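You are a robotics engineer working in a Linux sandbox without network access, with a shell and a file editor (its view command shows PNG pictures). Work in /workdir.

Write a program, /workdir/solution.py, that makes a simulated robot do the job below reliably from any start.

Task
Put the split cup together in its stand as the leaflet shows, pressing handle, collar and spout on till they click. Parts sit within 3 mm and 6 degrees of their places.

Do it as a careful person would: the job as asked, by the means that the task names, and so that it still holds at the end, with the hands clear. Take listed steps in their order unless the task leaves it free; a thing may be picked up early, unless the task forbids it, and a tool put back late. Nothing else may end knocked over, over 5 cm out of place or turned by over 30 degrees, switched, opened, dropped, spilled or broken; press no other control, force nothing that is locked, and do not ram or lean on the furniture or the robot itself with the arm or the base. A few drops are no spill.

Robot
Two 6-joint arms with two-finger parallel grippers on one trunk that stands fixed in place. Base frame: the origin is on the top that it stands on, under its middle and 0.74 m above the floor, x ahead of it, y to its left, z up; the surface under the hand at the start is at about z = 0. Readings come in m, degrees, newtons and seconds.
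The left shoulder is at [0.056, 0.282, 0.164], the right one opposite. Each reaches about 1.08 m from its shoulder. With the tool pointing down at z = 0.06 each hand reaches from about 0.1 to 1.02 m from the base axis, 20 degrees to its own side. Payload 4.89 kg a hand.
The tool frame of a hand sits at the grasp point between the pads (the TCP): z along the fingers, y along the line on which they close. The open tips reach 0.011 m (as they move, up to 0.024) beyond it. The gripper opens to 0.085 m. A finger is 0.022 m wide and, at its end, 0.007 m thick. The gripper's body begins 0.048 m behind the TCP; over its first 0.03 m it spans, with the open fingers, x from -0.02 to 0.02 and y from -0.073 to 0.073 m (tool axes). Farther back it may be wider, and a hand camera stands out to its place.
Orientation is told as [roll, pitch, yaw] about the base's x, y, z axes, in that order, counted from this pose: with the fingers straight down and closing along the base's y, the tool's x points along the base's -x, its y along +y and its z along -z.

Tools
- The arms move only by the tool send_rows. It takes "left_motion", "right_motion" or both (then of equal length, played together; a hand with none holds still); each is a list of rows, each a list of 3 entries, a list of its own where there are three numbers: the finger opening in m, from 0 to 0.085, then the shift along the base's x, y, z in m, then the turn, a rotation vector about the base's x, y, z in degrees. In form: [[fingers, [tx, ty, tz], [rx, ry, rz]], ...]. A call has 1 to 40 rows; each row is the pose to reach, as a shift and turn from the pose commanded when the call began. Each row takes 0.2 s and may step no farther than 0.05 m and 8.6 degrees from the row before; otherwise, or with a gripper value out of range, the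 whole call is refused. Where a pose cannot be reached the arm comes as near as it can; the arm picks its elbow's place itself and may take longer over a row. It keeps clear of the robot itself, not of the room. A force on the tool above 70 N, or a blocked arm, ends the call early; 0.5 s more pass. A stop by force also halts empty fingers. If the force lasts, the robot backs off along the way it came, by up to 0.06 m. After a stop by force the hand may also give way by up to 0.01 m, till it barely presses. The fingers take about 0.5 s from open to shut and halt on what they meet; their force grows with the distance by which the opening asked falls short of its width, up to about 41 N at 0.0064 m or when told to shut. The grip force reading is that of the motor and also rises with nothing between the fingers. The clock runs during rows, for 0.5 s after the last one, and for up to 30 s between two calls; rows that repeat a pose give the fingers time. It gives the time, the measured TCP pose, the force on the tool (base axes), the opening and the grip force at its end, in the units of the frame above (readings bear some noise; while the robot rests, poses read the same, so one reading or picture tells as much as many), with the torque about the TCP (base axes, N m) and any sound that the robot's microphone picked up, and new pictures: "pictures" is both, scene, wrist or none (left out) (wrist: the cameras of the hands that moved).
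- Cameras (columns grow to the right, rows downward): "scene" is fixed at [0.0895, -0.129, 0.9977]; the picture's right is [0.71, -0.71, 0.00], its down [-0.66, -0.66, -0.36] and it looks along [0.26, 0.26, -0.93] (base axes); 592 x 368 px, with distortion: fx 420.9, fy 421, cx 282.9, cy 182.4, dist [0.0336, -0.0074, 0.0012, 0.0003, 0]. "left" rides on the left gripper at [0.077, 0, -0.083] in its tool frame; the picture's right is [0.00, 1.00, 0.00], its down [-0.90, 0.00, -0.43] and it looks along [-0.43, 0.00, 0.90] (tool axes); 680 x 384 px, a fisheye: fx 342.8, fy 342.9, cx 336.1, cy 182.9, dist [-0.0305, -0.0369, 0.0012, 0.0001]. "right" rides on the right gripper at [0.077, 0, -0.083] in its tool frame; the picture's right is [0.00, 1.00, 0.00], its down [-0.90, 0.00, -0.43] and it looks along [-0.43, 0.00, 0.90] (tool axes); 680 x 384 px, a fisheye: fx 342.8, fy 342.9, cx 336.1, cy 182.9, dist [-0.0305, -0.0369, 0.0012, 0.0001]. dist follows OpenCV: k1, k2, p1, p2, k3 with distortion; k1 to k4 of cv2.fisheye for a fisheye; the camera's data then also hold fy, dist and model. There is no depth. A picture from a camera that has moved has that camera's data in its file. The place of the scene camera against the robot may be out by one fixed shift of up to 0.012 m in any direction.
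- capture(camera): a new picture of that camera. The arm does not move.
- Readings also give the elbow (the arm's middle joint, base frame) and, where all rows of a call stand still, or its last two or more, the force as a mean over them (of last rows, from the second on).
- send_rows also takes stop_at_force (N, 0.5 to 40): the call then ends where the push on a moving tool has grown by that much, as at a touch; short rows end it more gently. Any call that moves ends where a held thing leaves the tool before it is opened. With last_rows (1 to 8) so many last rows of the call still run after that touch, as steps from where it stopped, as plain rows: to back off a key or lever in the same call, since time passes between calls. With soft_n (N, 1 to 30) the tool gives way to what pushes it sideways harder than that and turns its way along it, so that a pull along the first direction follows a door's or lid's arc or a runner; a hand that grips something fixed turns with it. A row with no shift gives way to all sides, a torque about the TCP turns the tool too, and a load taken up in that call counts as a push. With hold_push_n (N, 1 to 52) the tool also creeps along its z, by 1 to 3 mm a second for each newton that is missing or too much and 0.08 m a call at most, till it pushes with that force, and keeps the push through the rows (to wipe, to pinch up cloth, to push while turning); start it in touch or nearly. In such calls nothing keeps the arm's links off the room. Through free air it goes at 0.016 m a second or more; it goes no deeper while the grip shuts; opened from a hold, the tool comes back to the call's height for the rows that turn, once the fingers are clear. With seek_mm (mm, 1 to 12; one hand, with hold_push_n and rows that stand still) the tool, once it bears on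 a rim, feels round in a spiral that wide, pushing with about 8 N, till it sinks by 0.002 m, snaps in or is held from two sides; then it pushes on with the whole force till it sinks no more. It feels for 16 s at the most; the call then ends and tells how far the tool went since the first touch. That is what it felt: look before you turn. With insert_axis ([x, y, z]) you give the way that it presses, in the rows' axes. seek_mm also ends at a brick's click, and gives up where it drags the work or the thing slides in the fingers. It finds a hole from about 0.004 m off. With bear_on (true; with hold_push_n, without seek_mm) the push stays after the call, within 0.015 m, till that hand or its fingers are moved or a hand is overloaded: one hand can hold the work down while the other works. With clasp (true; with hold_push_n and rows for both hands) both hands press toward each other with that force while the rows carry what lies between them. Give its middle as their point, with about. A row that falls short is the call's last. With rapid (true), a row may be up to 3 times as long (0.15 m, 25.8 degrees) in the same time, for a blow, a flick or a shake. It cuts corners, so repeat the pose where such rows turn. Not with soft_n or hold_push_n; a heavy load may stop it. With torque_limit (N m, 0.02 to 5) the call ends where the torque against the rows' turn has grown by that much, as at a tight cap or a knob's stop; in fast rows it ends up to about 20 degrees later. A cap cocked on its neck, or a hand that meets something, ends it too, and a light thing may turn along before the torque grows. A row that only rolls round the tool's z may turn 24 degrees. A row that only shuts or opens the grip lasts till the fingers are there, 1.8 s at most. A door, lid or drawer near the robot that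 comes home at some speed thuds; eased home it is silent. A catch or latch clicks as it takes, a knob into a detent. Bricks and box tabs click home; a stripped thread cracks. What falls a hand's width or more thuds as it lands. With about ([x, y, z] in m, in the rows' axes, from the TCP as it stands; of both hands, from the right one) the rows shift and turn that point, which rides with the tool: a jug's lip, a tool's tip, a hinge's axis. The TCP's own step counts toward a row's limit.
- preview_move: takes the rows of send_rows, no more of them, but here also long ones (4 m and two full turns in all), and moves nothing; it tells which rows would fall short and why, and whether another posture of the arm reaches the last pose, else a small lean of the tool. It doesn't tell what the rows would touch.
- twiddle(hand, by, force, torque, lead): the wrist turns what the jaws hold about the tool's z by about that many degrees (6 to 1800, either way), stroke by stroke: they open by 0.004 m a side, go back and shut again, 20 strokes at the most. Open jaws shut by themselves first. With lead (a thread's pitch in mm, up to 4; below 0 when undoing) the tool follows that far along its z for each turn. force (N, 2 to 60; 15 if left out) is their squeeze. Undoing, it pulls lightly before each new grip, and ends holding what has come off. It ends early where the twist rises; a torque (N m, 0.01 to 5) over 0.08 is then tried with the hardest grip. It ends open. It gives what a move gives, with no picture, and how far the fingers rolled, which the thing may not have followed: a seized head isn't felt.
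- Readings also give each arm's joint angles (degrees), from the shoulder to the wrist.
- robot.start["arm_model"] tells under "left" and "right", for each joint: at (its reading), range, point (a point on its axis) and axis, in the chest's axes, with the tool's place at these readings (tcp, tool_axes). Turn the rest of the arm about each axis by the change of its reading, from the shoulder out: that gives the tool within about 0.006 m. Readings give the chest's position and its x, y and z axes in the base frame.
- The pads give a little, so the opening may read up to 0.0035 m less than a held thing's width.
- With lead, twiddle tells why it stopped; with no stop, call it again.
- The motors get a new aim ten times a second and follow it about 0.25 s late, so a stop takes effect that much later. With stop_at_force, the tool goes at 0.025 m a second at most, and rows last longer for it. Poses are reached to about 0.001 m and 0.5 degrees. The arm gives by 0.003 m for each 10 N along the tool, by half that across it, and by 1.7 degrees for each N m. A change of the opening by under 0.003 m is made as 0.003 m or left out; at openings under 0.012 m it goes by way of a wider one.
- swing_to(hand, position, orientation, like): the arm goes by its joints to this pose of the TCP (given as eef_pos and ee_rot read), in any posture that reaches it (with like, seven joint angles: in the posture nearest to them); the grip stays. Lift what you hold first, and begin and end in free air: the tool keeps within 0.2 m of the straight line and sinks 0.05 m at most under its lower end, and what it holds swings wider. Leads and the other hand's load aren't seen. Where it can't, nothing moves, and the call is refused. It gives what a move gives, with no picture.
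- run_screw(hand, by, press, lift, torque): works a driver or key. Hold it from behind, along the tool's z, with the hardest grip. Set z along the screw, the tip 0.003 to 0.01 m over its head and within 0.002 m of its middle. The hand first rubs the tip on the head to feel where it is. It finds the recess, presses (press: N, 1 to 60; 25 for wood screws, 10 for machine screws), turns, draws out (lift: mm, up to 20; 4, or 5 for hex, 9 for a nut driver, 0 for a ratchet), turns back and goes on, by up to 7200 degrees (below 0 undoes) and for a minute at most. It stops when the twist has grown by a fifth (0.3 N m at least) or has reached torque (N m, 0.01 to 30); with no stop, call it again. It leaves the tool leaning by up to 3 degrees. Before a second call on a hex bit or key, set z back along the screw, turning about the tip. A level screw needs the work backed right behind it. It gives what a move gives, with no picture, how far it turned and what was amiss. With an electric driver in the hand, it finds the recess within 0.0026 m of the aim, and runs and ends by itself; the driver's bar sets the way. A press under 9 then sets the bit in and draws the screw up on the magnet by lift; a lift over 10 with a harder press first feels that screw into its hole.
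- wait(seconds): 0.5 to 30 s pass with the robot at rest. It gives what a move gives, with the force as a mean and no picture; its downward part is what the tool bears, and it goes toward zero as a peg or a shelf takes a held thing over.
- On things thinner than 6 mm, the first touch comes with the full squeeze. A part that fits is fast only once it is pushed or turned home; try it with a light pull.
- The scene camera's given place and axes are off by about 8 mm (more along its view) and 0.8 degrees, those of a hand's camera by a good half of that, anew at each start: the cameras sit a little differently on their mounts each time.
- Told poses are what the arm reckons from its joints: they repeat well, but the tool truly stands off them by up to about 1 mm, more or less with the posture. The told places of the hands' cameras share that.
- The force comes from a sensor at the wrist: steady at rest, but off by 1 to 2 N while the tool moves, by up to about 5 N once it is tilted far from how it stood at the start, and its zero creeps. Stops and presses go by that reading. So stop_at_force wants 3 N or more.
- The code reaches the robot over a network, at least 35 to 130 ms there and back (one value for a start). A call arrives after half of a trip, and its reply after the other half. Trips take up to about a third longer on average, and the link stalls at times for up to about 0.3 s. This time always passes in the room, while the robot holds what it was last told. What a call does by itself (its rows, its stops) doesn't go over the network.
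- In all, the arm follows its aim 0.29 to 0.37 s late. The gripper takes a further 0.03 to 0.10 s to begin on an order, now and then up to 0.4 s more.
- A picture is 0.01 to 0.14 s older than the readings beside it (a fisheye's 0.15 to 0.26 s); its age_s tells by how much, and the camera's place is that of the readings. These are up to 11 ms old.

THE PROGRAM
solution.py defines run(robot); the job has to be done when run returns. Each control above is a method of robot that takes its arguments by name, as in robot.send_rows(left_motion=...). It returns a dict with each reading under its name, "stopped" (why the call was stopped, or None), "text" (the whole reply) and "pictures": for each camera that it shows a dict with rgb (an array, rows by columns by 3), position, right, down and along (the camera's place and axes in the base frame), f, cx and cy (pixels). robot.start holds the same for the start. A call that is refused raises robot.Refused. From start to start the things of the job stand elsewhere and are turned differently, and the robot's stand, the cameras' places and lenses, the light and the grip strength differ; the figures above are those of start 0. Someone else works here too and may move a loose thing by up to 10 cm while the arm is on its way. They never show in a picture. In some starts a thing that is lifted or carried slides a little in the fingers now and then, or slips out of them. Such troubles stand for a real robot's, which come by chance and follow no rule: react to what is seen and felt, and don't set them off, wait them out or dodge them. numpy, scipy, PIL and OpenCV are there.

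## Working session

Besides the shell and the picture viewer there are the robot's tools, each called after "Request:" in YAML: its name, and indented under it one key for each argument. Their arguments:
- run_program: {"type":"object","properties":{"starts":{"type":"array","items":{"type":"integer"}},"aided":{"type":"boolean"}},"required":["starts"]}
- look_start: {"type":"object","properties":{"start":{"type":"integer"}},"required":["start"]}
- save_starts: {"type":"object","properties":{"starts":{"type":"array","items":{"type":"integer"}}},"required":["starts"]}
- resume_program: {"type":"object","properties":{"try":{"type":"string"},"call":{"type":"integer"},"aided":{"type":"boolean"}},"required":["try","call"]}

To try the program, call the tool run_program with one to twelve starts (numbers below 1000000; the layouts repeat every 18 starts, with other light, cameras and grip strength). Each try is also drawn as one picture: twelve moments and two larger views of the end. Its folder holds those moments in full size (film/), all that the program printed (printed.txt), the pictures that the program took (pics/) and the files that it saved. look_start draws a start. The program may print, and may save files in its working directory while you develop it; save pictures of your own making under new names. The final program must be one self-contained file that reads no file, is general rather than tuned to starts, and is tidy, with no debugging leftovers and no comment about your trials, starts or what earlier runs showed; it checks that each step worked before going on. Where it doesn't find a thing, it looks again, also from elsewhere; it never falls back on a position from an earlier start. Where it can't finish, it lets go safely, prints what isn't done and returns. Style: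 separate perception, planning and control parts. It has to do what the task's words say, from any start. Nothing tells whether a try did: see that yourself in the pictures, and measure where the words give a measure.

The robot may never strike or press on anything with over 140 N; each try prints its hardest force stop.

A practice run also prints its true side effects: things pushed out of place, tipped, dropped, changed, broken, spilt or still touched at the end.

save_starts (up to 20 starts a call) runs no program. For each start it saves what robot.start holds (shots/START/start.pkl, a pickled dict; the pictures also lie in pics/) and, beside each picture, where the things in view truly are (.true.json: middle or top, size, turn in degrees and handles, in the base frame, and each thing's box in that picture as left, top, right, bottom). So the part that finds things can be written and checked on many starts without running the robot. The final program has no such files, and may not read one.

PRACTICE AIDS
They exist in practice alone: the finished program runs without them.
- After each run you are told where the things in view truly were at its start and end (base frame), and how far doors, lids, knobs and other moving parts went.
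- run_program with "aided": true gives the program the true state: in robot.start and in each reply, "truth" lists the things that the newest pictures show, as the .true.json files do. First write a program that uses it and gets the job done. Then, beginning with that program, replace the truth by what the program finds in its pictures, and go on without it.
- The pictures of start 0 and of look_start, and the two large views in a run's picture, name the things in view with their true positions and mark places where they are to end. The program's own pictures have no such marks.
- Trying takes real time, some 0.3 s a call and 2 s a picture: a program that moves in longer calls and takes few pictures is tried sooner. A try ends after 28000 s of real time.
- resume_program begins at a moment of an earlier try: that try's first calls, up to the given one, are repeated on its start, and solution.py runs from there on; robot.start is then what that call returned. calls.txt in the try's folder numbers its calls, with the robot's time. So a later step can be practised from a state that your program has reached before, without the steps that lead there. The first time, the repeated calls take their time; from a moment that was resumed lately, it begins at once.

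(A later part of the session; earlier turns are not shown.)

```bash
cd /workdir && cat src/80_job.py; cat dev/tail.py
```

```text
# ======================================================================================
# The job
# ======================================================================================

NUDGES = [np.zeros(3)] + [reach * MM * radial(angle + 45 * ring) for ring, reach in enumerate((0.9, 1.6))
                          for angle in (0, 180, 90, 270)]


class Job:
    def __init__(self, robot):
        self.driver, self.scene = Driver(robot), Scene()
        self.cameras = {hand: Camera(robot.start["pictures"][hand], hand, self.driver.tool(hand)) for hand in HANDS}
        self.planner = Planner(self.driver, self.scene, self.cameras)
        self.to_do, self.spurned = list(LEAFLET), Counter()
        self.grasp = self.taken_from = None

    # ---- getting about ----

    def park(self, hand):
        """Takes an empty hand out of the way, if it can get there."""
        route = None if self.scene.load(hand) else self.planner.route(hand, self.planner.parking(hand))
        if route:
            self.driver.move(hand, route)

    def travel(self, hand, joints):
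        """Takes the arm to a posture; the other arm makes way if it has to."""
        if np.abs(joints - self.driver.joints(hand)).max() < 0.3:
            return
        route = self.planner.route(hand, joints)
        if route is None:
            self.park(OTHER[hand])
            route = self.planner.route(hand, joints)
        if route is None:
            raise Mishap(f"no clear way for the {hand} arm")
        self.driver.move(hand, route)

    def travel_to(self, hand, *tools):
        """Takes the tool to the first pose, with the other arm out of the way of all of them."""
        postures = [self.driver.arms[hand].solve(tool) for tool in tools]
        if any(joints is None for joints in postures):
            raise Mishap(f"out of the {hand} arm's reach")
        if not all(self.planner.arms_are_apart(hand, joints, self.driver.joints(OTHER[hand])) for joints in postures):
            self.park(OTHER[hand])
        self.travel(hand, postures[0])

    # ---- looking ----

    def look(self, *hands, balance=False):
        pictures = self.driver.pictures(hands)
        tools, gaps = ({hand: read(hand) for hand in HANDS} for read in (self.driver.tool, self.driver.gap))
        for hand, rgb in zip(hands, pictures) if balance else ():
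            self.cameras[hand].balance(rgb)
        return [View(self.cameras[hand], rgb, tools, gaps) for hand, rgb in zip(hands, pictures)]

    def open_wide(self, hand):
        if self.driver.opening[hand] < WIDE:
            self.driver.fingers(hand, WIDE)

    def look_from(self, hand, target, azimuth, slant, distance, **options):
        """A list with the picture from there, or an empty one if the hand can't get there."""
        joints = self.planner.lookout(hand, target, azimuth, slant, distance)
        if joints is None:
            return []
        if not self.planner.arms_are_apart(hand, joints, self.driver.joints(OTHER[hand])):
            self.park(OTHER[hand])
        if self.planner.route(hand, joints) is None:
            return []
        self.travel(hand, joints)
        self.open_wide(hand)
        return self.look(hand, **options)

    def watch(self, hand, tools, shape, pose):
        """Brings the hand's camera to where it sees a part that the other hand works on."""
        for joints in self.planner.watching(hand, tools, self.driver.gap(OTHER[hand]), shape, pose):
            route = self.planner.route(hand, joints)
            if route:
                if np.abs(joints - self.driver.joints(hand)).max() > 0.3:
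                    self.driver.move(hand, route)
                return self.open_wide(hand)

    def survey(self):
        """Finds the stand, calibrates both cameras on it, and finds the parts."""
        sides = ((1, "left"), (-1, "right"))
        for x, y in ((0.31, 0.22), (0.36, 0.08), (0.45, 0.3), (0.22, 0.1)):
            views = [view for side, hand in sides
                     for view in self.look_from(hand, np.array([x, side * y, 0]), 0, 0, 0.42, balance=True)]
            found = [search("stand", [view], [], self.scene.inside) for view in views]
            stand = max(filter(None, found), key=lambda body: body.support, default=None)
            if stand is not None:
                break
        else:
            raise Stuck("the stand is not to be seen")
        self.scene.anchor(stand)
        for side, hand in sides:
            for azimuth, slant, distance in ((-90, 20, 0.3), (-160, -5, 0.3), (-45, 42, 0.27)):
                views += self.look_from(hand, stand.middle + side * 0.04 * Y, side * azimuth, slant, distance)
            self.park(hand)
        calibrate(views, stand, self.scene.inside)
        self.scene.anchor(stand)
        self.scene.find_missing(views)

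    def look_around(self, spot):
        """Yields pairs of pictures from different sides: first of the spot, then of the whole board and round it."""
        grid = carry(self.scene.stand.pose, [(x, y, 0) for y in (0, -0.2, 0.12) for x in (-0.22, 0.22, 0, -0.4, 0.4)])
        for k, place in enumerate([spot, *grid[np.argsort(np.linalg.norm(grid - spot, axis=1))]]):
            hand = min(HANDS, key=lambda hand: np.linalg.norm(self.driver.arms[hand].points[0] - place))
            ahead = heading(place - self.driver.arms[hand].points[0])
            views = []
            for slant, distance, swings in ((0, 0.38, (0, 90, -90, 180)), (35, 0.3, (60, -60, 120, -120, 0, 180))):
                for swing in np.roll(swings, -k):
                    seen = self.look_from(hand, place * [1, 1, 0], ahead + swing, slant, distance)
                    views += seen
                    if seen:
                        break
            yield views

    def locate(self, kind):
        """A loose part of this kind; looks for it if none is known."""
        searches = self.look_around(self.scene.last_seen)
        while not any(part.kind == kind for part in self.scene.loose):
            views = next(searches, None)
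            if views is None:
                raise Stuck(f"no {kind} is to be seen")
            self.scene.find_missing(views)
            if len(views) > 1:
                self.scene.find_missing(views, tumbled=True)
        return next(part for part in self.scene.loose if part.kind == kind)

    # ---- taking hold ----

    def seats(self, step):
        return [self.scene.mate(step.mate).pose @ seat for seat in step.seats]

    def close_on(self, part, hand, grasp):
        """Goes in from the standoff and grips the part."""
        driver, tool = self.driver, part.pose @ grasp.pose
        driver.move(hand, [backed_off(tool, 40 * MM), backed_off(tool, 28 * MM)], 10 * MM)
        met = driver.feel(hand, (tool - driver.aim[hand])[:3, 3], 8)
        if not met or apart(driver.tool(hand), tool)[0] < 2.5 * MM:
            driver.grip(hand)
            if driver.holds(hand) and -4.5 * MM < driver.gap(hand) - grasp.width < 3 * MM:
                return
            driver.fingers(hand, grasp.opening)
        driver.back_off(hand)
        self.spurned[hand, grasp] += 1
        raise Mishap(f"the fingers did not get hold of the {part.kind}")

    def pick(self, step):
        driver, scene = self.driver, self.scene
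        part = self.locate(step.kind)
        choice = self.planner.choose_grasp(part, step, self.seats(step), self.spurned)
        try:
            if choice is None:
                raise Mishap(f"no way to take the {step.kind}")
            hand, grasp = choice
            driver.opening[hand] = grasp.opening
            self.travel_to(hand, backed_off(part.pose @ grasp.pose), part.pose @ grasp.pose)
            if not scene.track(part, *self.look(hand)):
                raise Mishap(f"the {part.kind} is no longer where it was")
            self.close_on(part, hand, grasp)
        finally:
            scene.forget(part, part.middle)
        scene.held, self.grasp, self.taken_from = Body(part.kind, inverse(grasp.pose), hand), grasp, part.pose
        if driver.feel(hand, LIFT * Z, 35):
            self.let_go()
            raise Mishap(f"the {part.kind} does not come free")

    def held_pose(self):
        return self.driver.tool(self.scene.held.hand) @ self.scene.held.pose

    def gauge_held(self, mate=None, afresh=False):
        held, views = self.scene.held, self.look(*HANDS)
        if not self.driver.holds(held.hand):
            raise Mishap("the part slipped out of the fingers")
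        if not (self.scene.gauge_held(views, mate, afresh) or not afresh and self.scene.gauge_held(views, mate, True)):
            raise Mishap(f"the {held.kind} can't be made out in the hand")
        self.grasp = replace(self.grasp, pose=inverse(held.pose))

    def hand_over(self, step):
        """Passes the held part to the other hand, which takes it by where it can be fitted."""
        driver, scene = self.driver, self.scene
        giver, taker, kind = scene.held.hand, OTHER[scene.held.hand], scene.held.kind
        plan = next(self.planner.handovers(giver, self.grasp, kind, step, self.seats(step), scene.bodies()), None)
        if plan is None:
            self.put_back()
            raise Mishap(f"no way to pass the {kind} to the other hand")
        self.travel_to(giver, plan.pose @ self.grasp.pose)
        driver.opening[taker] = plan.grasp.opening
        self.travel_to(taker, backed_off(self.held_pose() @ plan.grasp.pose))
        self.gauge_held(afresh=True)
        part = Body(kind, self.held_pose())
        scene.track(part, *self.look(taker))
        self.close_on(part, taker, plan.grasp)
        scene.held = Body(kind, inverse(plan.grasp.pose), taker)
        driver.fingers(giver, self.grasp.opening)
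        self.grasp = plan.grasp
        driver.back_off(giver)
        self.park(giver)

    def let_go(self):
        """Opens the fingers and draws back."""
        held = self.scene.held
        self.scene.forget(held, carry(self.held_pose(), held.shape.middle))
        self.driver.fingers(held.hand, self.grasp.opening)
        self.driver.back_off(held.hand)

    def put_back(self):
        """Sets the held part down where it was taken from or, if it can't get there, straight below."""
        hand, tool = self.scene.held.hand, self.taken_from @ self.grasp.pose
        with contextlib.suppress(Mishap):
            if lean_of(tool) < MOST_LEAN:
                self.travel_to(hand, raised(tool, LIFT))
        self.driver.feel(hand, -self.driver.tool(hand)[2, 3] * Z, 4)
        self.let_go()

    # ---- fitting ----

    def line_up(self, step, seat, nudge, afresh):
        """Brings the held part in line with its seat, just over what takes it. Returns the seat as now seen."""
        driver, held = self.driver, self.scene.held
        for _ in range(4):
            self.gauge_held(self.scene.mate(step.mate), afresh)
            pose, afresh = self.held_pose(), False
            seat = min(self.seats(step), key=lambda seat: apart(seat, pose)[1])
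            if step.kind in ("collar", "lid"):
                seat = seat @ turn(Z, heading((inverse(seat) @ pose)[:3, 0]))
            distance, angle = apart(raised(seat, step.entry + HOVER), pose)
            if distance < 1.5 * MM and angle < 1:
                break
            if angle > 3:
                driver.move(held.hand, [raised(driver.aim[held.hand], 6 * MM)], 10 * MM)
            driver.move(held.hand, [raised(seat, step.entry + HOVER + rise) @ inverse(held.pose) for rise in (3 * MM, 0)], 5 * MM)
        ready = raised(seat @ pose_of(nudge), step.entry + 3 * MM) @ inverse(held.pose)
        driver.trim(held.hand, ready, carry(inverse(ready), raised(seat, step.entry)[:3, 3]))
        return seat

    def lower(self, step, seat):
        """Feels the held part down. Returns whether it got in."""
        def height():
            return self.held_pose()[2, 3] - seat[2, 3]

        hand = self.scene.held.hand
        if not self.driver.feel(hand, -min(10 * MM, height() - step.let_go) * Z, 6, 1.5 * MM):
            self.driver.feel(hand, -(height() - step.let_go + 2 * MM * (not step.let_go)) * Z, 6, 3 * MM)
        return height() < max(step.let_go + 2.5 * MM, 0.55 * step.entry * step.clicks)

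    def insert(self, step, seat):
        """Puts the held part into its seat, trying round about if it catches on the way in."""
        driver, held = self.driver, self.scene.held
        hand = held.hand

        def tool_at(height):
            return raised(seat, height) @ inverse(held.pose)

        hover = step.entry + HOVER
        self.travel_to(hand, tool_at(hover + 6 * MM), tool_at(step.let_go))
        self.watch(OTHER[hand], [tool_at(hover), tool_at(step.let_go), backed_off(tool_at(hover))], held.shape, raised(seat, hover))
        driver.move(hand, [tool_at(hover)], 10 * MM)
        for k, nudge in enumerate(NUDGES):
            seat = self.line_up(step, seat, nudge, afresh=k == 0)
            if self.lower(step, seat):
                return
            driver.move(hand, [raised(driver.aim[hand], hover - (self.held_pose() - seat)[2, 3])], 5 * MM)
        raise Mishap(f"the {held.kind} does not go in")

    def press(self, part, hand, forces):
        """Pushes the part down with the fingertips, harder each time, till it clicks."""
        driver, bodies, clicks = self.driver, self.scene.bodies(part), self.driver.clicks
        pose = raised(part.seat, max(0, (part.pose - part.seat)[2, 3]))
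        presses = sorted(presses_of(part.kind), key=lambda press: apart(driver.tool(hand), pose @ press.pose)[1])
        press = next((press for press in presses if self.planner.can_grasp(hand, press, pose, bodies)), None)
        if press is None:
            return
        tool, driver.opening[hand] = pose @ press.pose, press.opening
        self.travel_to(hand, backed_off(tool, 30 * MM), tool)
        driver.move(hand, [backed_off(tool, 15 * MM)], 10 * MM)
        if driver.feel(hand, (part.seat @ press.pose - driver.aim[hand])[:3, 3] - 3 * MM * Z, 5, 2 * MM):
            for force in forces:
                if driver.clicks == clicks:
                    driver.push(hand, force)
        driver.back_off(hand)

    def seat_part(self, step):
        """Lets go of the inserted part and sees to it that it ends in its seat."""
        driver, scene, hand, clicks = self.driver, self.scene, self.scene.held.hand, self.clicks_before
        seat = self.seats(step)[0]
        part = Body(step.kind, raised(seat, max(0, self.held_height(step))))
        part.seat, left_at = seat, (part.pose - seat)[2, 3]
        self.let_go()
        scene.fitted.append(part)
        for _ in range(3):
            if step.clicks and driver.clicks == clicks:
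                self.press(part, hand, (20, 35, 50))
            seen = scene.gauge_placed(part, self.look(*HANDS), np.arange(0, left_at + 3 * MM, 7 * MM))
            distance, angle = np.linalg.norm(part.middle - carry(seat, part.shape.middle)), apart(part.pose, seat)[1]
            if driver.clicks > clicks if step.clicks else seen and distance < 2.5 * MM and angle < 4:
                if not seen:
                    part.pose = seat
                return
            if not seen:
                part.pose = raised(seat, left_at)
            if not step.clicks:
                self.press(part, hand, (10,))
        scene.forget(part, part.middle)
        raise Mishap(f"the {step.kind} does not go home")

    def held_height(self, step):
        shape = self.scene.held.shape
        return (carry(self.held_pose(), shape.middle) - carry(self.seats(step)[0], shape.middle))[2]

    def fit_part(self, step):
        """Carries the step on from where it stands."""
        scene = self.scene
        self.clicks_before = self.driver.clicks
        if scene.held is None:
            self.pick(step)
        for _ in range(2):
            seat = self.planner.seat_for(scene.held.hand, self.grasp, step, self.seats(step), scene.bodies(), self.held_pose())
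            if seat is not None:
                self.insert(step, seat)
                return self.seat_part(step)
            self.hand_over(step)
        raise Mishap(f"no way to bring the {step.kind} to its place")

    def take_stock(self):
        """After a mishap: notes a part that has fallen."""
        held = self.scene.held
        if held and not self.driver.holds(held.hand):
            self.scene.forget(held, carry(self.held_pose(), held.shape.middle))
            self.driver.fingers(held.hand, self.grasp.opening)

    def work(self):
        self.survey()
        while self.to_do:
            for _ in range(8):
                try:
                    self.fit_part(self.to_do[0])
                    break
                except Mishap as mishap:
                    print(f"Trying again, as {mishap}.")
                    self.take_stock()
            else:
                raise Stuck(f"the {self.to_do[0].kind} could not be fitted")
            self.to_do.pop(0)

    def finish(self):
        """Lets go safely and takes the hands clear."""
        with contextlib.suppress(Mishap):
            self.take_stock()
            if self.scene.held:
                self.put_back()
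        for hand in HANDS:
            with contextlib.suppress(Mishap):
                self.park(hand)


def run(robot):
    job = Job(robot)
    try:
        job.work()
    except (Mishap, Stuck) as trouble:
        print(f"Stopped, as {trouble}.")
    job.finish()
    print("Not fitted: " + ", ".join(step.kind for step in job.to_do) if job.to_do else "The cup is put together.")


# ---------------- development logging (not part of the final program) ----------------
import pickle as _pk, time as _tm, traceback as _tb
np.set_printoptions(precision=2, suppress=True, linewidth=170)
_LOG = []
_REC = []
def _say(*a):
    _LOG.append(' '.join(str(x) for x in a))
def _fmt(p):
    return f"[{p[0,3]*1e3:.1f} {p[1,3]*1e3:.1f} {p[2,3]*1e3:.1f}] rpy {np.round(Rotation.from_matrix(p[:3,:3]).as_euler('xyz',degrees=True),1)}"
_TRUE = {'cup': 'split cup', 'handle': 'cup handle', 'collar': 'cup collar', 'spout': 'cup spout', 'lid': 'dust lid', 'stand': 'cup stand'}
class _Spy:
    def __init__(s, r):
        s.r = r; s.n = 0; s.truth = []
    def __getattr__(s, k):
        v = getattr(s.r, k)
        if k in ('start', 'Refused'): return v
        def call(**kw):
            out = v(**kw); s.n += 1
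            if out.get('truth'): s.truth = out['truth']
            if k == 'send_rows':
                h = 'left' if 'left_motion' in kw else 'right'; rows = kw[h + '_motion']
                known = ('time_s', 'left', 'right', 'chest', 'stopped')
                extra = [l for l in out['text'].split('\n') if l and not l.startswith(('time_s', 'left_', 'right_', 'chest', 'left joints', 'right joints'))]
                _say(f"  #{s.n} t={out['time_s']} {h[0]} n={len(rows)} g={rows[-1][0]*1e3:.0f} d={np.round(np.array(rows[-1][1])*1e3,1)} r={np.linalg.norm(rows[-1][2]):.0f}",
                     {a: b for a, b in kw.items() if 'motion' not in a} or '', '->', np.round(np.array(out[h + '_eef_pos']) * 1e3, 1), 'F', out[h + '_ft_force'],
                     f"gap {out[h+'_finger_gap']*1e3:.1f}/{out[h+'_grasp_force']}", ' | '.join(extra).replace('the force on the tool changed by as much as was asked', 'TOUCH').split('; the commanded')[0] + ''.join(' HEARD' + l[5:] for l in extra[1:] if l.startswith('heard')))
            elif k == 'wait':
                extra = [l for l in out['text'].split('\n') if l and not l.startswith(('time_s', 'left_', 'right_', 'chest', 'left joints', 'right joints'))]
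                if extra: _say(f'  #{s.n} wait', extra)
            return out
        return call
def _terr(kind, pose):
    c = [t for t in _SPY.truth if t['name'] == _TRUE.get(kind, kind)]
    if not c or kind == 'stand': return ''
    m = carry(pose, SHAPES[kind].middle); t = min(c, key=lambda t: np.linalg.norm(t['centre'] - m))
    return 'vs truth %s tilt %s' % (np.round((m - t['centre']) / MM, 1), t['tilt'])
def _wrap(cls, name, after=None, before=None):
    f = getattr(cls, name)
    def g(self, *a, **k):
        if before: before(self, *a, **k)
        t0 = _tm.process_time(); r = f(self, *a, **k)
        if after: after(self, r, _tm.process_time() - t0, *a, **k)
        return r
    setattr(cls, name, g)
def _state(b): return (b.kind, b.pose.copy(), b.hand)
_vinit = View.__init__
def _vi(self, camera, rgb, tools, gaps):
    _vinit(self, camera, rgb, tools, gaps); self.n = len([r for r in _REC if r[0] == 'view'])
    _REC.append(('view', dict(n=self.n, call=_SPY.n, hand=camera.hand, jpg=cv2.imencode('.png', np.asarray(rgb, np.uint8))[1], tools=tools, gaps=gaps, truth=_SPY.truth)))
View.__init__ = _vi
def _snap(name):
    def before(sc, *a, **k):
        def enc(x):
            if isinstance(x, View): return ('V', x.n)
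            if isinstance(x, Body): return ('B', _state(x), [v.n for v in x.views])
            if isinstance(x, (list, tuple)): return [enc(y) for y in x]
            return x if isinstance(x, (str, float, int, np.ndarray, type(None))) else None
        _REC.append((name, dict(args=enc(a), stand=sc.stand and _state(sc.stand), loose=[_state(b) for b in sc.loose], fitted=[_state(b) for b in sc.fitted],
                                held=sc.held and _state(sc.held), mounts={h: c.pose.copy() for h, c in _JOB.cameras.items()}, gains={h: c.gain for h, c in _JOB.cameras.items()})))
    return before
def _b(b, pose=None): return f"{b.kind} {_fmt(b.pose)} sup {b.support:.2f} ev {b.evidence} {_terr(b.kind, b.pose if pose is None else pose)}"
_wrap(Scene, 'find_missing', lambda s, r, t, v, *a, **k: [_say(f'FIND v{[x.n for x in v]} {t:.1f}s missing', s.missing(), k)] + [_say('   ', _b(b)) for b in s.loose if not b.__dict__.get('said') and not b.__dict__.update(said=1)], _snap('find_missing'))
_wrap(Scene, 'track', lambda s, r, t, p, v: _say(f'TRACK v{v.n}', r, _b(p)), _snap('track'))
_wrap(Scene, 'gauge_held', lambda s, r, t, v, *a: _say(f'HELD v{[x.n for x in v]}', r, _b(s.held, v[0].tools[s.held.hand] @ s.held.pose), 'at', _fmt(v[0].tools[s.held.hand] @ s.held.pose), 'mate', a and a[0] and _fmt(a[0].pose) + ' %.2f' % a[0].support, f'{t:.1f}s'), _snap('gauge_held'))
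_wrap(Scene, 'gauge_placed', lambda s, r, t, p, v, *a: _say(f'PLACED v{[x.n for x in v]}', r, _b(p)), _snap('gauge_placed'))
_wrap(Scene, 'anchor', lambda s, r, t, st: _say('STAND', _b(st), {h: pose_twist(inverse(c.prior) @ c.pose) / np.repeat([DEG, MM], 3) for h, c in _JOB.cameras.items() if c.prior is not None}))
_wrap(Planner, 'choose_grasp', lambda s, r, t, p, *a: _say(f'PLAN {p.kind} {t:.1f}s', r and (r[0], 'grasp', _fmt(r[1].pose), 'w', round(r[1].width*1e3,1), 'lean %.0f' % lean_of(p.pose @ r[1].pose))), lambda s, p, *a: _snap('plan')(s.scene, p))
_wrap(Planner, 'seat_for', lambda s, r, t, h, g, *a: _say(f'SEAT {t:.1f}s', r is not None and _fmt(r) + ' lean %.0f' % lean_of(r @ g.pose)))
_wrap(Job, 'lower', lambda s, r, t, step, seat: _say('LOWER', step.kind, r, 'height %.1f' % ((s.held_pose() - seat)[2, 3] * 1e3)))
_wrap(Job, 'hand_over', None, lambda s, *a: _say('HANDOVER'))
_wrap(Planner, 'watching', lambda s, r, t, *a: _say(f'WATCH {t:.1f}s', len(r), r[:1]))
_wrap(Planner, 'route', lambda s, r, t, *a: (r is None and t > 0.1 or t > 2.5) and _say(f'ROUTE {t:.1f}s', r is not None, a, 'from', s.driver.joints(a[0])))
_jinit = Job.__init__
def _ji(self, robot):
    global _JOB
    _JOB = self; _jinit(self, robot)
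Job.__init__ = _ji
_minit = Mishap.__init__
Mishap.__init__ = lambda self, *a: (_minit(self, *a), _say('MISHAP', *a))[0]
_run = run
def run(robot):
    global _SPY
    _SPY = _Spy(robot)
    _REC.append(('start', {k: v for k, v in robot.start.items()}))
    try:
        _run(_SPY)
    except Exception:
        _say(_tb.format_exc()); print(_tb.format_exc()[-700:])
    finally:
        open('log.txt', 'w').write('\n'.join(_LOG) + '\n'); _pk.dump(_REC, open('rec.pkl', 'wb'))
```

```bash
cd /workdir && cat dev/lib.py dev/t3.py dev/t1.py dev/s.sh dev/build.py; ls shots runs | head -120
```

```text
import glob, json, os, pickle, re
_src=''.join(open(f).read() for f in sorted(glob.glob('/workdir/src/[0-8]*.py')))
exec(compile(_src,'sol','exec'))
np.set_printoptions(precision=4,suppress=True,linewidth=170)
def pic(path):
    c=json.load(open(path.replace('.png','.json'))); c['rgb']=cv2.imread(path)[:,:,::-1].copy(); return c
_a=np.radians(25.5)
CAM=pose_of([0.077,0,-0.083],np.column_stack([[0,1,0],[-np.cos(_a),0,-np.sin(_a)],[-np.sin(_a),0,np.cos(_a)]]))
def rawview(run,n,mount,side='left',gap=0.085):
    p=pic(glob.glob(f'/workdir/runs/{run:03d}_*/pics/{n:03d}_{side}.png')[0])
    told=pose_of(p['position'],np.column_stack([p[k] for k in('right','down','along')]))
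    v=View(p,side,mount,{side:told@inverse(CAM)},{side:gap}); v.name=f'{run}/{n}'; return v
def overlay(view,traces,scale=3,pad=25,crop=True,gain=1.0,extra=()):
    im=np.clip(view.rgb[:,:,::-1]*gain,0,255).astype(np.uint8); im=cv2.resize(im,None,fx=scale,fy=scale,interpolation=cv2.INTER_CUBIC); P=[]
    def dot(p,c): cv2.circle(im,tuple(np.round((p+0.5)*scale-0.5).astype(int).tolist()),1,c,-1)
    for e in traces:
        if e.view is not view: continue
        px=view.camera.pixels(e.local()); m=e.misfit(); P.append(px)
        for p,mm,w in zip(px,m,e.weight): dot(p,(0,255,0) if abs(mm)<0.6 and w>0.12 else (0,220,255) if abs(mm)<1.1 and w>0.12 else (0,0,255))
    for pts in extra:
        for p in view.pixels(pts): dot(p,(255,0,255))
    if crop and P:
        P=np.vstack(P); a=np.maximum((P.min(0)-pad)*scale,0).astype(int); b=((P.max(0)+pad)*scale).astype(int); im=im[a[1]:b[1],a[0]:b[0]].copy()
    cv2.putText(im,getattr(view,'name',''),(3,14),0,0.5,(255,255,0),1)
    return im
def show(ims,width=1800,out='/workdir/dev/sheet.png'):
    rows=[[]]
    for i in ims:
        if rows[-1] and sum(j.shape[1]+3 for j in rows[-1])+i.shape[1]>width: rows.append([])
        rows[-1].append(i)
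    R=[]
    for r in rows:
        H=max(i.shape[0] for i in r); R.append(np.hstack([cv2.copyMakeBorder(i,0,H-i.shape[0]+3,0,3,cv2.BORDER_CONSTANT) for i in r]))
    W=max(r.shape[1] for r in R); cv2.imwrite(out,np.vstack([cv2.copyMakeBorder(r,0,0,0,W-r.shape[1],cv2.BORDER_CONSTANT) for r in R]))
def fmt(p):
    return f"[{p[0,3]*1e3:.2f} {p[1,3]*1e3:.2f} {p[2,3]*1e3:.2f}] rpy {np.round(Rotation.from_matrix(p[:3,:3]).as_euler('xyz',degrees=True),2)}"
def fit_dims(make,dims,views,body,bodies,others=(),rounds=3,sig=2.0):
    """make(dims dict)->Shape. Joint fit of dims and free poses by finite differences."""
    from scipy.optimize import least_squares
    keys=list(dims); d0=np.array([dims[k] for k in keys],float); d=d0.copy()
    for it in range(rounds):
        body.shape=make(dict(zip(keys,d)))
        tr=fit(views,bodies,others,FINE if it==0 else SETTLED)
        if it==0: tr=fit(views,bodies,others,(4,))
        base=body.shape; J=[]
        mine=[e for e in tr if e.body is body]
        r0=np.concatenate([e.misfit() for e in mine]); w=np.concatenate([e.weight for e in mine])
        for k in range(len(keys)):
            dd=d.copy(); dd[k]+=1e-4; s=make(dict(zip(keys,dd)))
            if s.points.shape!=base.points.shape or np.abs(s.points-base.points).max()>1e-5:
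                dd[k]-=2e-4; s=make(dict(zip(keys,dd)))
            body.shape=s; J.append((np.concatenate([e.misfit() for e in mine])-r0)/(dd[k]-d[k]))
        body.shape=base; p0=body.pose.copy()
        for k in range(6):
            t=np.zeros(6); t[k]=1e-6; body.pose=p0@twist_pose(t); J.append((np.concatenate([e.misfit() for e in mine])-r0)/1e-6)
        body.pose=p0; J=np.array(J).T
        st=block_diag(np.eye(len(keys))/sig**2,body.stiffness); off=np.r_[d-d0,pose_twist(inverse(body.prior)@body.pose)]; x=np.zeros(J.shape[1])
        for tol in (2,1.2,0.8,0.8):
            ww=w/(1+((r0+J@x)/tol)**2)**2; N=J.T@(J*ww[:,None])+st; x=np.linalg.solve(N,-J.T@(ww*r0)-st@off)
        d=d+x[:len(keys)]; body.pose=p0@twist_pose(x[len(keys):])
    body.shape=make(dict(zip(keys,d))); tr=fit(views,bodies,others,(2,2)); sd=np.sqrt(np.diag(np.linalg.inv(N)))
    print(body.kind,fmt(body.pose),'support %.2f'%body.support); print('  ',', '.join(f'{k}={v:.2f}({s:.2f})' for k,v,s in zip(keys,d,sd)))
    return tr
def Tool(r,s): return pose_of(r[s+'_eef_pos'],Rotation.from_euler('xyz',r[s+'_ee_rot'],degrees=True).as_matrix()@np.diag([-1,1,-1]))
def logviews(d):
    log=dict(pickle.load(open(d+'/log.pkl','rb'))); st=log['start']; V={}
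    cams={s:Camera(st['pictures'][s],s,Tool(st,s)) for s in('left','right')}
    if 'over1' in log: cams['left'].balance(log['over1']['pictures']['left']['rgb']); cams['right'].balance(log['over2']['pictures']['right']['rgb'])
    for k,r in log.items():
        for s,p in r['pictures'].items():
            if s=='scene': continue
            v=View(cams[s],p['rgb'],{h:Tool(r,h) for h in cams},{h:r[h+'_finger_gap'] for h in cams}); v.name=k+s[0]; V[v.name]=v
    return log,cams,V
TRUE={'cup':'split cup','handle':'cup handle','collar':'cup collar','spout':'cup spout','lid':'dust lid','stand':'cup stand'}
def truth_err(b,T):
    c=[t for t in T if t['name']==TRUE.get(b.kind,b.kind)]
    if not c: return 'no truth'
    t=min(c,key=lambda t:np.linalg.norm(t['centre']-b.middle)); e=(b.middle-t['centre'])/MM
    return '%5.1f %5.1f %5.1f yaw %6.1f tilt %4.1f/%d'%(*e,wrap(heading(b.pose[:3,0])-t['yaw']),angle_between(b.pose[:3,2],Z),t['tilt'])
def load(d):
    """returns rec, cams, views by number"""
    rec=pickle.load(open(d+'/rec.pkl','rb')); st=rec[0][1]
    cams={s:Camera(st['pictures'][s],s,Tool(st,s)) for s in('left','right')}
    last=[r[1] for r in rec if 'mounts' in r[1]]; V={}
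    for k,r in rec:
        if k=='view' and not np.any(cams[r['hand']].gain!=1): cams[r['hand']].balance(cv2.imdecode(r['jpg'],1))
    if last:
        for h in cams: cams[h].pose=last[-1]['mounts'][h]; cams[h].gain=last[-1]['gains'][h]
    for k,r in rec:
        if k=='view':
            v=View(cams[r['hand']],cv2.imdecode(r['jpg'],1),r['tools'],r['gaps']); v.name='v%d%s'%(r['n'],r['hand'][0]); v.n=r['n']; v.truth=r['truth']; V[r['n']]=v
    return rec,cams,V
def scene_at(r):
    sc=Scene(); sc.anchor(Body(*r['stand'])); sc.loose=[Body(*b) for b in r['loose']]; sc.fitted=[Body(*b) for b in r['fitted']]; sc.held=r['held'] and Body(*r['held']); return sc
def plain(v,scale=1.0): return overlay(v,[],scale,crop=False)
def job_at(d,r,rec=None):
    rec=rec or pickle.load(open(d+'/rec.pkl','rb'))
    class R: start=rec[0][1]
    J=Job(R); sc=scene_at(r); J.scene=J.planner.scene=sc; J.cup=next((b for b in sc.fitted if b.kind=='cup'),None)
    for h in J.cameras: J.cameras[h].pose=r['mounts'][h]
    return J
exec(open('/workdir/dev/lib.py').read())
import time,sys
for k in set(KIT):
    t0=time.time(); print(k,sum(map(len,grasps_of(k))),len(usable_grasps(k)),'%.1fs'%(time.time()-t0),end='; ')
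for n in range(18):
    st=pickle.load(open(f'shots/{n}/start.pkl','rb'))
    class R: start=st
    J=Job(R); T={}
    for f in glob.glob(f'shots/{n}/**/*.true.json',recursive=True):
        j=json.load(open(f)); j=j if isinstance(j,list) else j.get('things',j)
        for t in j: T[t['name']+(str(t['centre']) if 'divider' in t['name'] else '')]=t
    if 'cup stand' not in T or 'cup handle' not in T or 'split cup' not in T: print(n,'incomplete'); continue
    S=pose_of([*T['cup stand']['centre'][:2],0.023])@turn(Z,-90); J.scene.anchor(Body('stand',S))
    def place(kind,t,rest): 
        p=turn(Z,t['yaw'])@rest; return Body(kind,moved(p,t['centre']-carry(p,SHAPES[kind].middle)))
    for k,t in T.items():
        kind={v:k for k,v in TRUE.items()}.get(t['name'],t['name'])
        if kind in KIT: J.scene.loose.append(place(kind,t,RESTS[kind][n%2 if kind=='handle' else 0][0]))
    out=[]; P=J.planner
    for step in LEAFLET:
        part=next((p for p in J.scene.loose if p.kind==step.kind),None); seats=J.seats(step)
        if part is None: out.append('-'); part=Body(step.kind,seats[0])
        else:
            t0=time.time(); c=P.choose_grasp(part,step,seats,Counter()); J.scene.loose.remove(part)
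            if c is None: out.append(step.kind+' NONE')
            else:
                s=P.seat_for(*c,step,seats,J.scene.bodies(),part.pose)
                out.append('%s:%s%d/%s'%(step.kind[:3],c[0][0],lean_of(part.pose@c[1].pose),'HO' if s is None else int(lean_of(s@c[1].pose))))
            if time.time()-t0>1.5: out.append('(%.0fs)'%(time.time()-t0))
        part.pose=seats[0]; J.scene.fitted.append(part)
    print(n,' '.join(out))
exec(open('/workdir/dev/lib.py').read())
import time,sys
for d in sorted(glob.glob('runs/005_*'))[int(sys.argv[1]):int(sys.argv[2])]:
    log,cams,V=logviews(d); T=log['start']['truth']; t0=time.time()
    wide=lambda p:(p[...,0]>0.05)&(p[...,0]<0.56)&(np.abs(p[...,1])<0.55)
    st=search('stand',[V['over1l']],[],wide)
    if st is None: print(d,'NO STAND'); continue
    L=[V[k] for k in('over1l','standl','lidl','cupl','handlel')]; R=[V['over2r'],V['divr']]
    for c in cams.values(): c.expect((.4,.4,.4,3,3,3))
    st.pose=pose_of([*st.pose[:2,3],0.023])@turn(Z,heading(st.pose[:3,0])); st.expect_resting(0.2,3,8,0.5)
    fit(L+R,[st],[],COARSE,list(cams.values()))
    print(d[-2:],'stand',fmt(st.pose),'%.2f'%st.support,'%.1fs'%(time.time()-t0))
    known=[st,Body('board',st.pose)]
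    def inside(p):
        q=carry(inverse(st.pose),p); return (np.abs(q[...,0])<0.47)&(q[...,1]>-0.3)&(q[...,1]<0.21)
    for kind in ('cup','collar','handle','spout','lid','long divider','medium divider','medium divider','short divider','short divider'):
        t0=time.time(); b=search(kind,R if 'div' in kind else L,known,inside)
        if b is None: print('   ',kind,'NOT FOUND'); continue
        known.append(b); print('   ',kind.ljust(14),truth_err(b,T),'sup %.2f ev %d'%(b.support,b.evidence),'%.1fs'%(time.time()-t0))
#!/bin/bash
# short digest of a run
for d in "$@"; do echo "== $d"; grep -E "MISHAP|LOWER.*False|HANDOVER|Traceback|TRACK.*False|HELD.*False|PLACED.*False|left the tool|HEARD|heard: [^s]|blocked|reach|above" $d/log.txt | cut -c1-${W:-200}; done
import glob,sys
s=''.join(open(f).read() for f in sorted(glob.glob('/workdir/src/[0-9]*.py')))
if 'final' not in sys.argv: s+=open('/workdir/dev/tail.py').read()
for a in sys.argv[1:]:
    if a.endswith('.py'): s+=open(a).read()
compile(s,'solution.py','exec'); open('/workdir/solution.py','w').write(s); print(len(s.split('\n')),'lines')
runs:
002_start0
003_start0
004_start0
005_start19
005_start20
005_start21
005_start22
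005_start24
005_start25
005_start26
005_start28
005_start29
005_start31
005_start33
005_start35
006_start0
007_start0
008_start0
009_start0
010_start0
011_start0
012_start0
013_start0
014_start37
014_start38
014_start39
014_start40
014_start41
014_start42
014_start43
014_start44
014_start45
014_start46
014_start47
014_start48
015_start43
016_start43
017_start46

shots:
0
1
10
11
12
13
14
15
16
17
2
3
4
5
6
7
8
9
```

```bash
cd /workdir && ls runs/014_start45 runs/014_start45/film; head -c 6000 runs/014_start45/log.txt
```

```text
runs/014_start45:
calls.txt
film
film.png
log.txt
pics
printed.txt
rec.pkl
solution.py

runs/014_start45/film:
00_0s.png
01_25s.png
02_70s.png
03_93s.png
04_134s.png
05_174s.png
06_245s.png
07_315s.png
08_440s.png
09_550s.png
10_724s.png
11_784s.png
  #1 t=2.7 l n=10 g=85 d=[-181.7   21.7  -31.5] r=25  -> [343.2 220.8 312.5] F [0.6, 0.0, -0.9] gap 85.2/0.1 
  #4 t=6.5 r n=9 g=85 d=[-146.9   53.4  -12.6] r=25  -> [ 342.8 -220.1  312.2] F [-0.2, -1.7, -0.7] gap 85.2/0.1 
STAND stand [344.2 4.8 18.4] rpy [ -0.4   0.7 -90.3] sup 0.96 ev 261  {}
  #7 t=13.4 l n=19 g=85 d=[   1.6 -141.   -99. ] r=92  -> [344.4  79.2 213.1] F [-0.3, 0.8, -0.2] gap 85.2/0.0 
  #10 t=18.6 l n=16 g=85 d=[-46.8 -52.   -3.2] r=74  -> [297.7  26.9 209.7] F [0.2, 1.2, -0.4] gap 85.2/0.0 
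  #13 t=24.9 l n=22 g=85 d=[-12.2  76.5 -45.3] r=118  -> [285.5 104.3 164.8] F [0.1, -0.3, 0.0] gap 85.2/0.0 
  #14 t=26.2 l n=3 g=85 d=[-0.5  0.6 -0.6] r=3  -> [284.7 104.6 163.7] F [0.7, -0.3, 0.5] gap 85.2/0.1 
  #17 t=30.6 l n=12 g=85 d=[135.1 181.1 106. ] r=48  -> [420.3 285.4 269.5] F [-0.5, -0.5, -0.9] gap 85.2/0.0 
  #18 t=35.1 r n=19 g=85 d=[  1.1 150.4 -98.9] r=92  -> [344.7 -69.7 213.6] F [0.5, -0.6, -0.1] gap 85.2/0.0 
  #21 t=40.3 r n=16 g=85 d=[-47.1  51.5  -3.6] r=74  -> [297.5 -18.3 209.1] F [0.6, 0.6, 0.5] gap 85.2/0.0 
  #24 t=46.7 r n=22 g=85 d=[-11.8 -75.4 -45. ] r=118  -> [285.6 -93.5 164.8] F [0.5, 0.7, -0.3] gap 85.2/0.1 
  #25 t=48.0 r n=3 g=85 d=[-0.5 -0.8 -0.6] r=3  -> [285.1 -94.4 163.6] F [0.1, 1.2, -0.7] gap 85.2/0.1 
  #28 t=52.3 r n=12 g=85 d=[ 134.8 -191.1  106.1] r=48  -> [ 419.4 -285.6  270.2] F [0.3, 0.2, -0.4] gap 85.2/0.0 
STAND stand [343.5 9.7 23.3] rpy [ -0.1   0.  -90. ] sup 0.95 ev 2202  {'left': array([-0.47, -0.02, -0.24,  4.91, -5.48, -5.52]), 'right': array([-0.13, -0.04, -0.13, -0.73, -0.8 ,  0.81])}
FIND v[0, 1, 2, 3, 4, 5, 6, 7] 8.8s missing [] {}
    cup [186.9 211.8 6.7] rpy [-0.6 -8.7  5.7] sup 0.78 ev 1337 vs truth [-0.2  0.6  0.2] tilt 9
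    collar [448.8 195.7 8.0] rpy [ 0.1  0.1 -0.9] sup 0.81 ev 1611 vs truth [ 0.9  0.7 -1. ] tilt 0
    handle [250.4 306.8 16.8] rpy [  89.9   -1.5 -157.5] sup 0.80 ev 291 vs truth [ 0.1  0.7 -0.6] tilt 90
    spout [449.5 313.1 40.8] rpy [  0.6   1.  -89.4] sup 0.62 ev 482 vs truth [ 1.1  2.  -0.2] tilt 0
    lid [494.9 -83.6 9.4] rpy [-0.1  0.4  2. ] sup 0.80 ev 808 vs truth [ 1.  -0.6  0.2] tilt 0
    long divider [282.9 -190.9 9.1] rpy [ 2.4  0.  89.8] sup 0.75 ev 445 vs truth [ 0.4 -0.9 -0.5] tilt 2
    medium divider [373.8 -190.9 9.3] rpy [ 2.1 -0.1 90. ] sup 0.89 ev 895 vs truth [ 1.2 -1.  -0.2] tilt 2
    medium divider [464.5 -191.3 9.4] rpy [ 2.   0.3 90.3] sup 0.84 ev 842 vs truth [ 1.8 -1.1 -0.2] tilt 2
    short divider [419.2 -322.6 10.0] rpy [ 1.7  1.2 89.8] sup 0.72 ev 509 vs truth [ 1.4 -1.8  0.5] tilt 2
    short divider [328.5 -321.1 9.9] rpy [ 2.  -0.1 89.9] sup 0.79 ev 358 vs truth [ 0.8 -1.2  0.3] tilt 2
PLAN cup 0.3s ('left', 'grasp', '[0.0 -40.9 84.4] rpy [180.   0. 180.]', 'w', 4.7, 'lean 9')
  #29 t=70.3 l n=14 g=14 d=[-249.6 -115.1 -129.9] r=10  -> [170.9 170.8 140. ] F [-0.2, 0.4, -0.2] gap 14.0/0.0 
TRACK v8 True cup [186.3 212.0 6.7] rpy [-1.  -8.7  6. ] sup 0.73 ev 768 vs truth [-0.8  1.   0.2] tilt 9
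  #32 t=74.3 l n=7 g=14 d=[  2.7   0.8 -21.5] r=0  -> [173.2 171.1 118.7] F [-0.7, 0.0, 0.3] gap 14.0/0.1 
  #33 t=77.0 l n=10 g=14 d=[  4.3   0.1 -27.8] r=0 {'stop_at_force': 8} -> [177.  171.2  90.8] F [-0.3, 0.3, 0.3] gap 14.0/0.0 
  #34 t=78.5 l n=3 g=0 d=[0. 0. 0.] r=0  -> [177.  171.2  90.8] F [-0.2, 0.3, 0.1] gap 4.8/43.0 
  #35 t=82.0 l n=14 g=0 d=[ 0.  0. 45.] r=0 {'stop_at_force': 35} -> [177.4 171.7 136.2] F [-0.4, 0.4, -1.7] gap 4.8/43.2 
SEAT 0.0s [343.5 9.7 23.3] rpy [ -0.1   0.  -90. ] lean 0
  #36 t=87.7 l n=24 g=0 d=[ 125.4 -161.8    3.8] r=96  -> [302.9   9.3 139.7] F [0.3, -0.1, -1.0] gap 4.8/43.2 
WATCH 0.1s 16 [array([  21.53,   16.04,   97.13,   92.31,   70.28, -138.07])]
  #37 t=93.0 r n=22 g=85 d=[ 26.8 181.6 -67.9] r=119  -> [ 446.5 -103.5  202.4] F [-0.5, -1.0, -0.6] gap 85.2/0.0 
  #38 t=95.5 r n=9 g=85 d=[ -9.7  64.4 -32.6] r=39  -> [436.8 -39.3 169.5] F [0.2, -1.4, -1.0] gap 85.2/0.1 
  #39 t=97.2 l n=5 g=0 d=[-0.1  0.1 -6. ] r=0  -> [302.6   9.6 133.7] F [-0.1, 0.2, -0.7] gap 4.8/43.0 
HELD v[9, 10] True cup [-0.3 41.4 84.2] rpy [179.2   0.3 178.3] sup 0.68 ev 472 vs truth [ 0.5 -0.3  0.5] tilt 0 at [343.9 9.6 49.5] rpy [ -0.9  -0.2 -88.2] mate [343.5 9.7 23.3] rpy [ -0.1   0.  -90. ] 0.75 6.4s
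  #43 t=106.8 l n=6 g=0 d=[-1.7  1.1 -0.8] r=2  -> [300.8  10.5 133.1] F [-0.9, -0.1, -0.8] gap 4.8/42.9 
HELD v[11, 12] True cup [-0.2 41.4 83.9] rpy [179.3   0.3 178.4] sup 0.71 ev 496 vs truth [ 1.1 -0.4  0.5] tilt 0 at [342.9 9.6 49.5] rpy [ -0.2  -0.  -89.9] mate [343.5 9.7 23.3] rpy [ -0.1   0.  -90. ] 0.76 0.4s
  #47 t=110.1 l n=5 g=0 d=[ 0.2 -0.1 -3.2] r=0  -> [301.   10.6 129.5] F [0.0, -0.1, -0.7] gap 4.8/43.5 
  #48 t=111.2 l n=2 g=0 d=[0.3 0.  0. ] r=0  -> [301.3  11.3 129.7] F [-0.3, 0.4, -1.1] gap 4.8/43.4 
  #49 t=112.3 l n=2 g=0 d=[ 0.1 -0.5  0. ] r=0  -> [301.3  11.1 129.5] F [-0.3, -0.2, -1.2] gap 4.8/43.1 
  #50 t=113.4 l n=2 g=0 d=[ 0.1 -0.3  0. ] r=0  -> [301.7   9.7 129.2] F [-0.3, 0.0, -1.1] gap 4.8/42.8 
  #51 t=114.5 l n=2 g=0 d=[-0.2  0.6  0. ] r=0  -> [302.3  10.6 129.8] F [-0.7, -0.2, -0.9] gap 4.8/42.9 
  #52 t=117.4 l n=11 g=0 d=[  0.   0. -10.] r=0 {'stop_at_force': 6} -> [302.   10.6 120.2] F [0.0, 0.3, -0.6] gap 4.8/43.4 
  #53 t=118.7 l n=10 g=0 d=[  0.    0.  -15.3] r=0 {'stop_at_force': 6} -> [301.7  10.7 119.1] F [0.2, -0.3, -1.0] gap 4.8/43.0 stopped in row 3 (left hand): TOUCH
LOWER cup False height 12.2
  #54 t=120.8 l n=7 g=0 d=[ 0.   0.  13.8] r=0  -> [301.9  10.4 133.2] F [-0.7, 0.6, -1.7] gap 4.8/42.4 
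HELD v[13, 14] True cup [-0.0 41.4 83.8] rpy [179.4   0.3 178.4] sup 0.70 ev 488 vs truth [ 1.1 -0.3  0.7] tilt 1 at [344.0 9.7 49.7] rpy [ -0.1  -0.1 -89.9] mate [343.5 9.7 23.3] rpy [ -0.1   0.  -90. ] 0.75 0.5s
  #58 t=124.3 l n=5 g=0 d=[-0.5 -1.1 -3.2] r=0  -> [301.2   9.4 130.4] F [-0.6, -0.1, -0.9] gap 4.8/43.0 
  #59 t=127.2 l n=11 g=0 d=[  0.   0. -10.] r=0 {'stop_at_force': 6} -> [301.    9.9 120.4] F [0.1, 0.0, -0.5] gap 4.8/42.7 
  #60 t=128.6 l n=10 g=0 d=[  0.    0.  -15.7] r=0 {'stop_at_fo
```

View /workdir/start0/pics/000_scene.png

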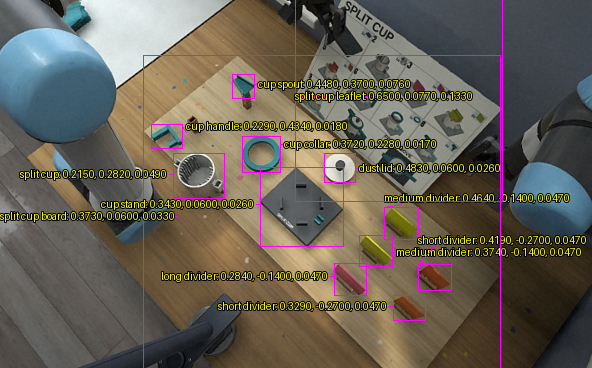

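```bash
cd /workdir && for d in runs/015* runs/016* runs/017*; do echo == $d; cut -c1-330 $d/log.txt | head -20; done; grep -h "LOWER" runs/014*/log.txt | awk '{print $2,$3,$4}' | sed 's/ height//' | sort | uniq -c
```

```text
== runs/015_start43
== runs/016_start43
== runs/017_start46
      6 collar True
      6 cup False
      8 cup True
     20 handle False
      6 handle True
      6 lid True
      8 long divider True
      2 medium divider False
     16 medium divider True
     14 short divider True
      8 spout False
      6 spout Truecut: runs/015_start43/log.txt: No such file or directory
cut: runs/016_start43/log.txt: No such file or directory
cut: runs/017_start46/log.txt: No such file or directory
```

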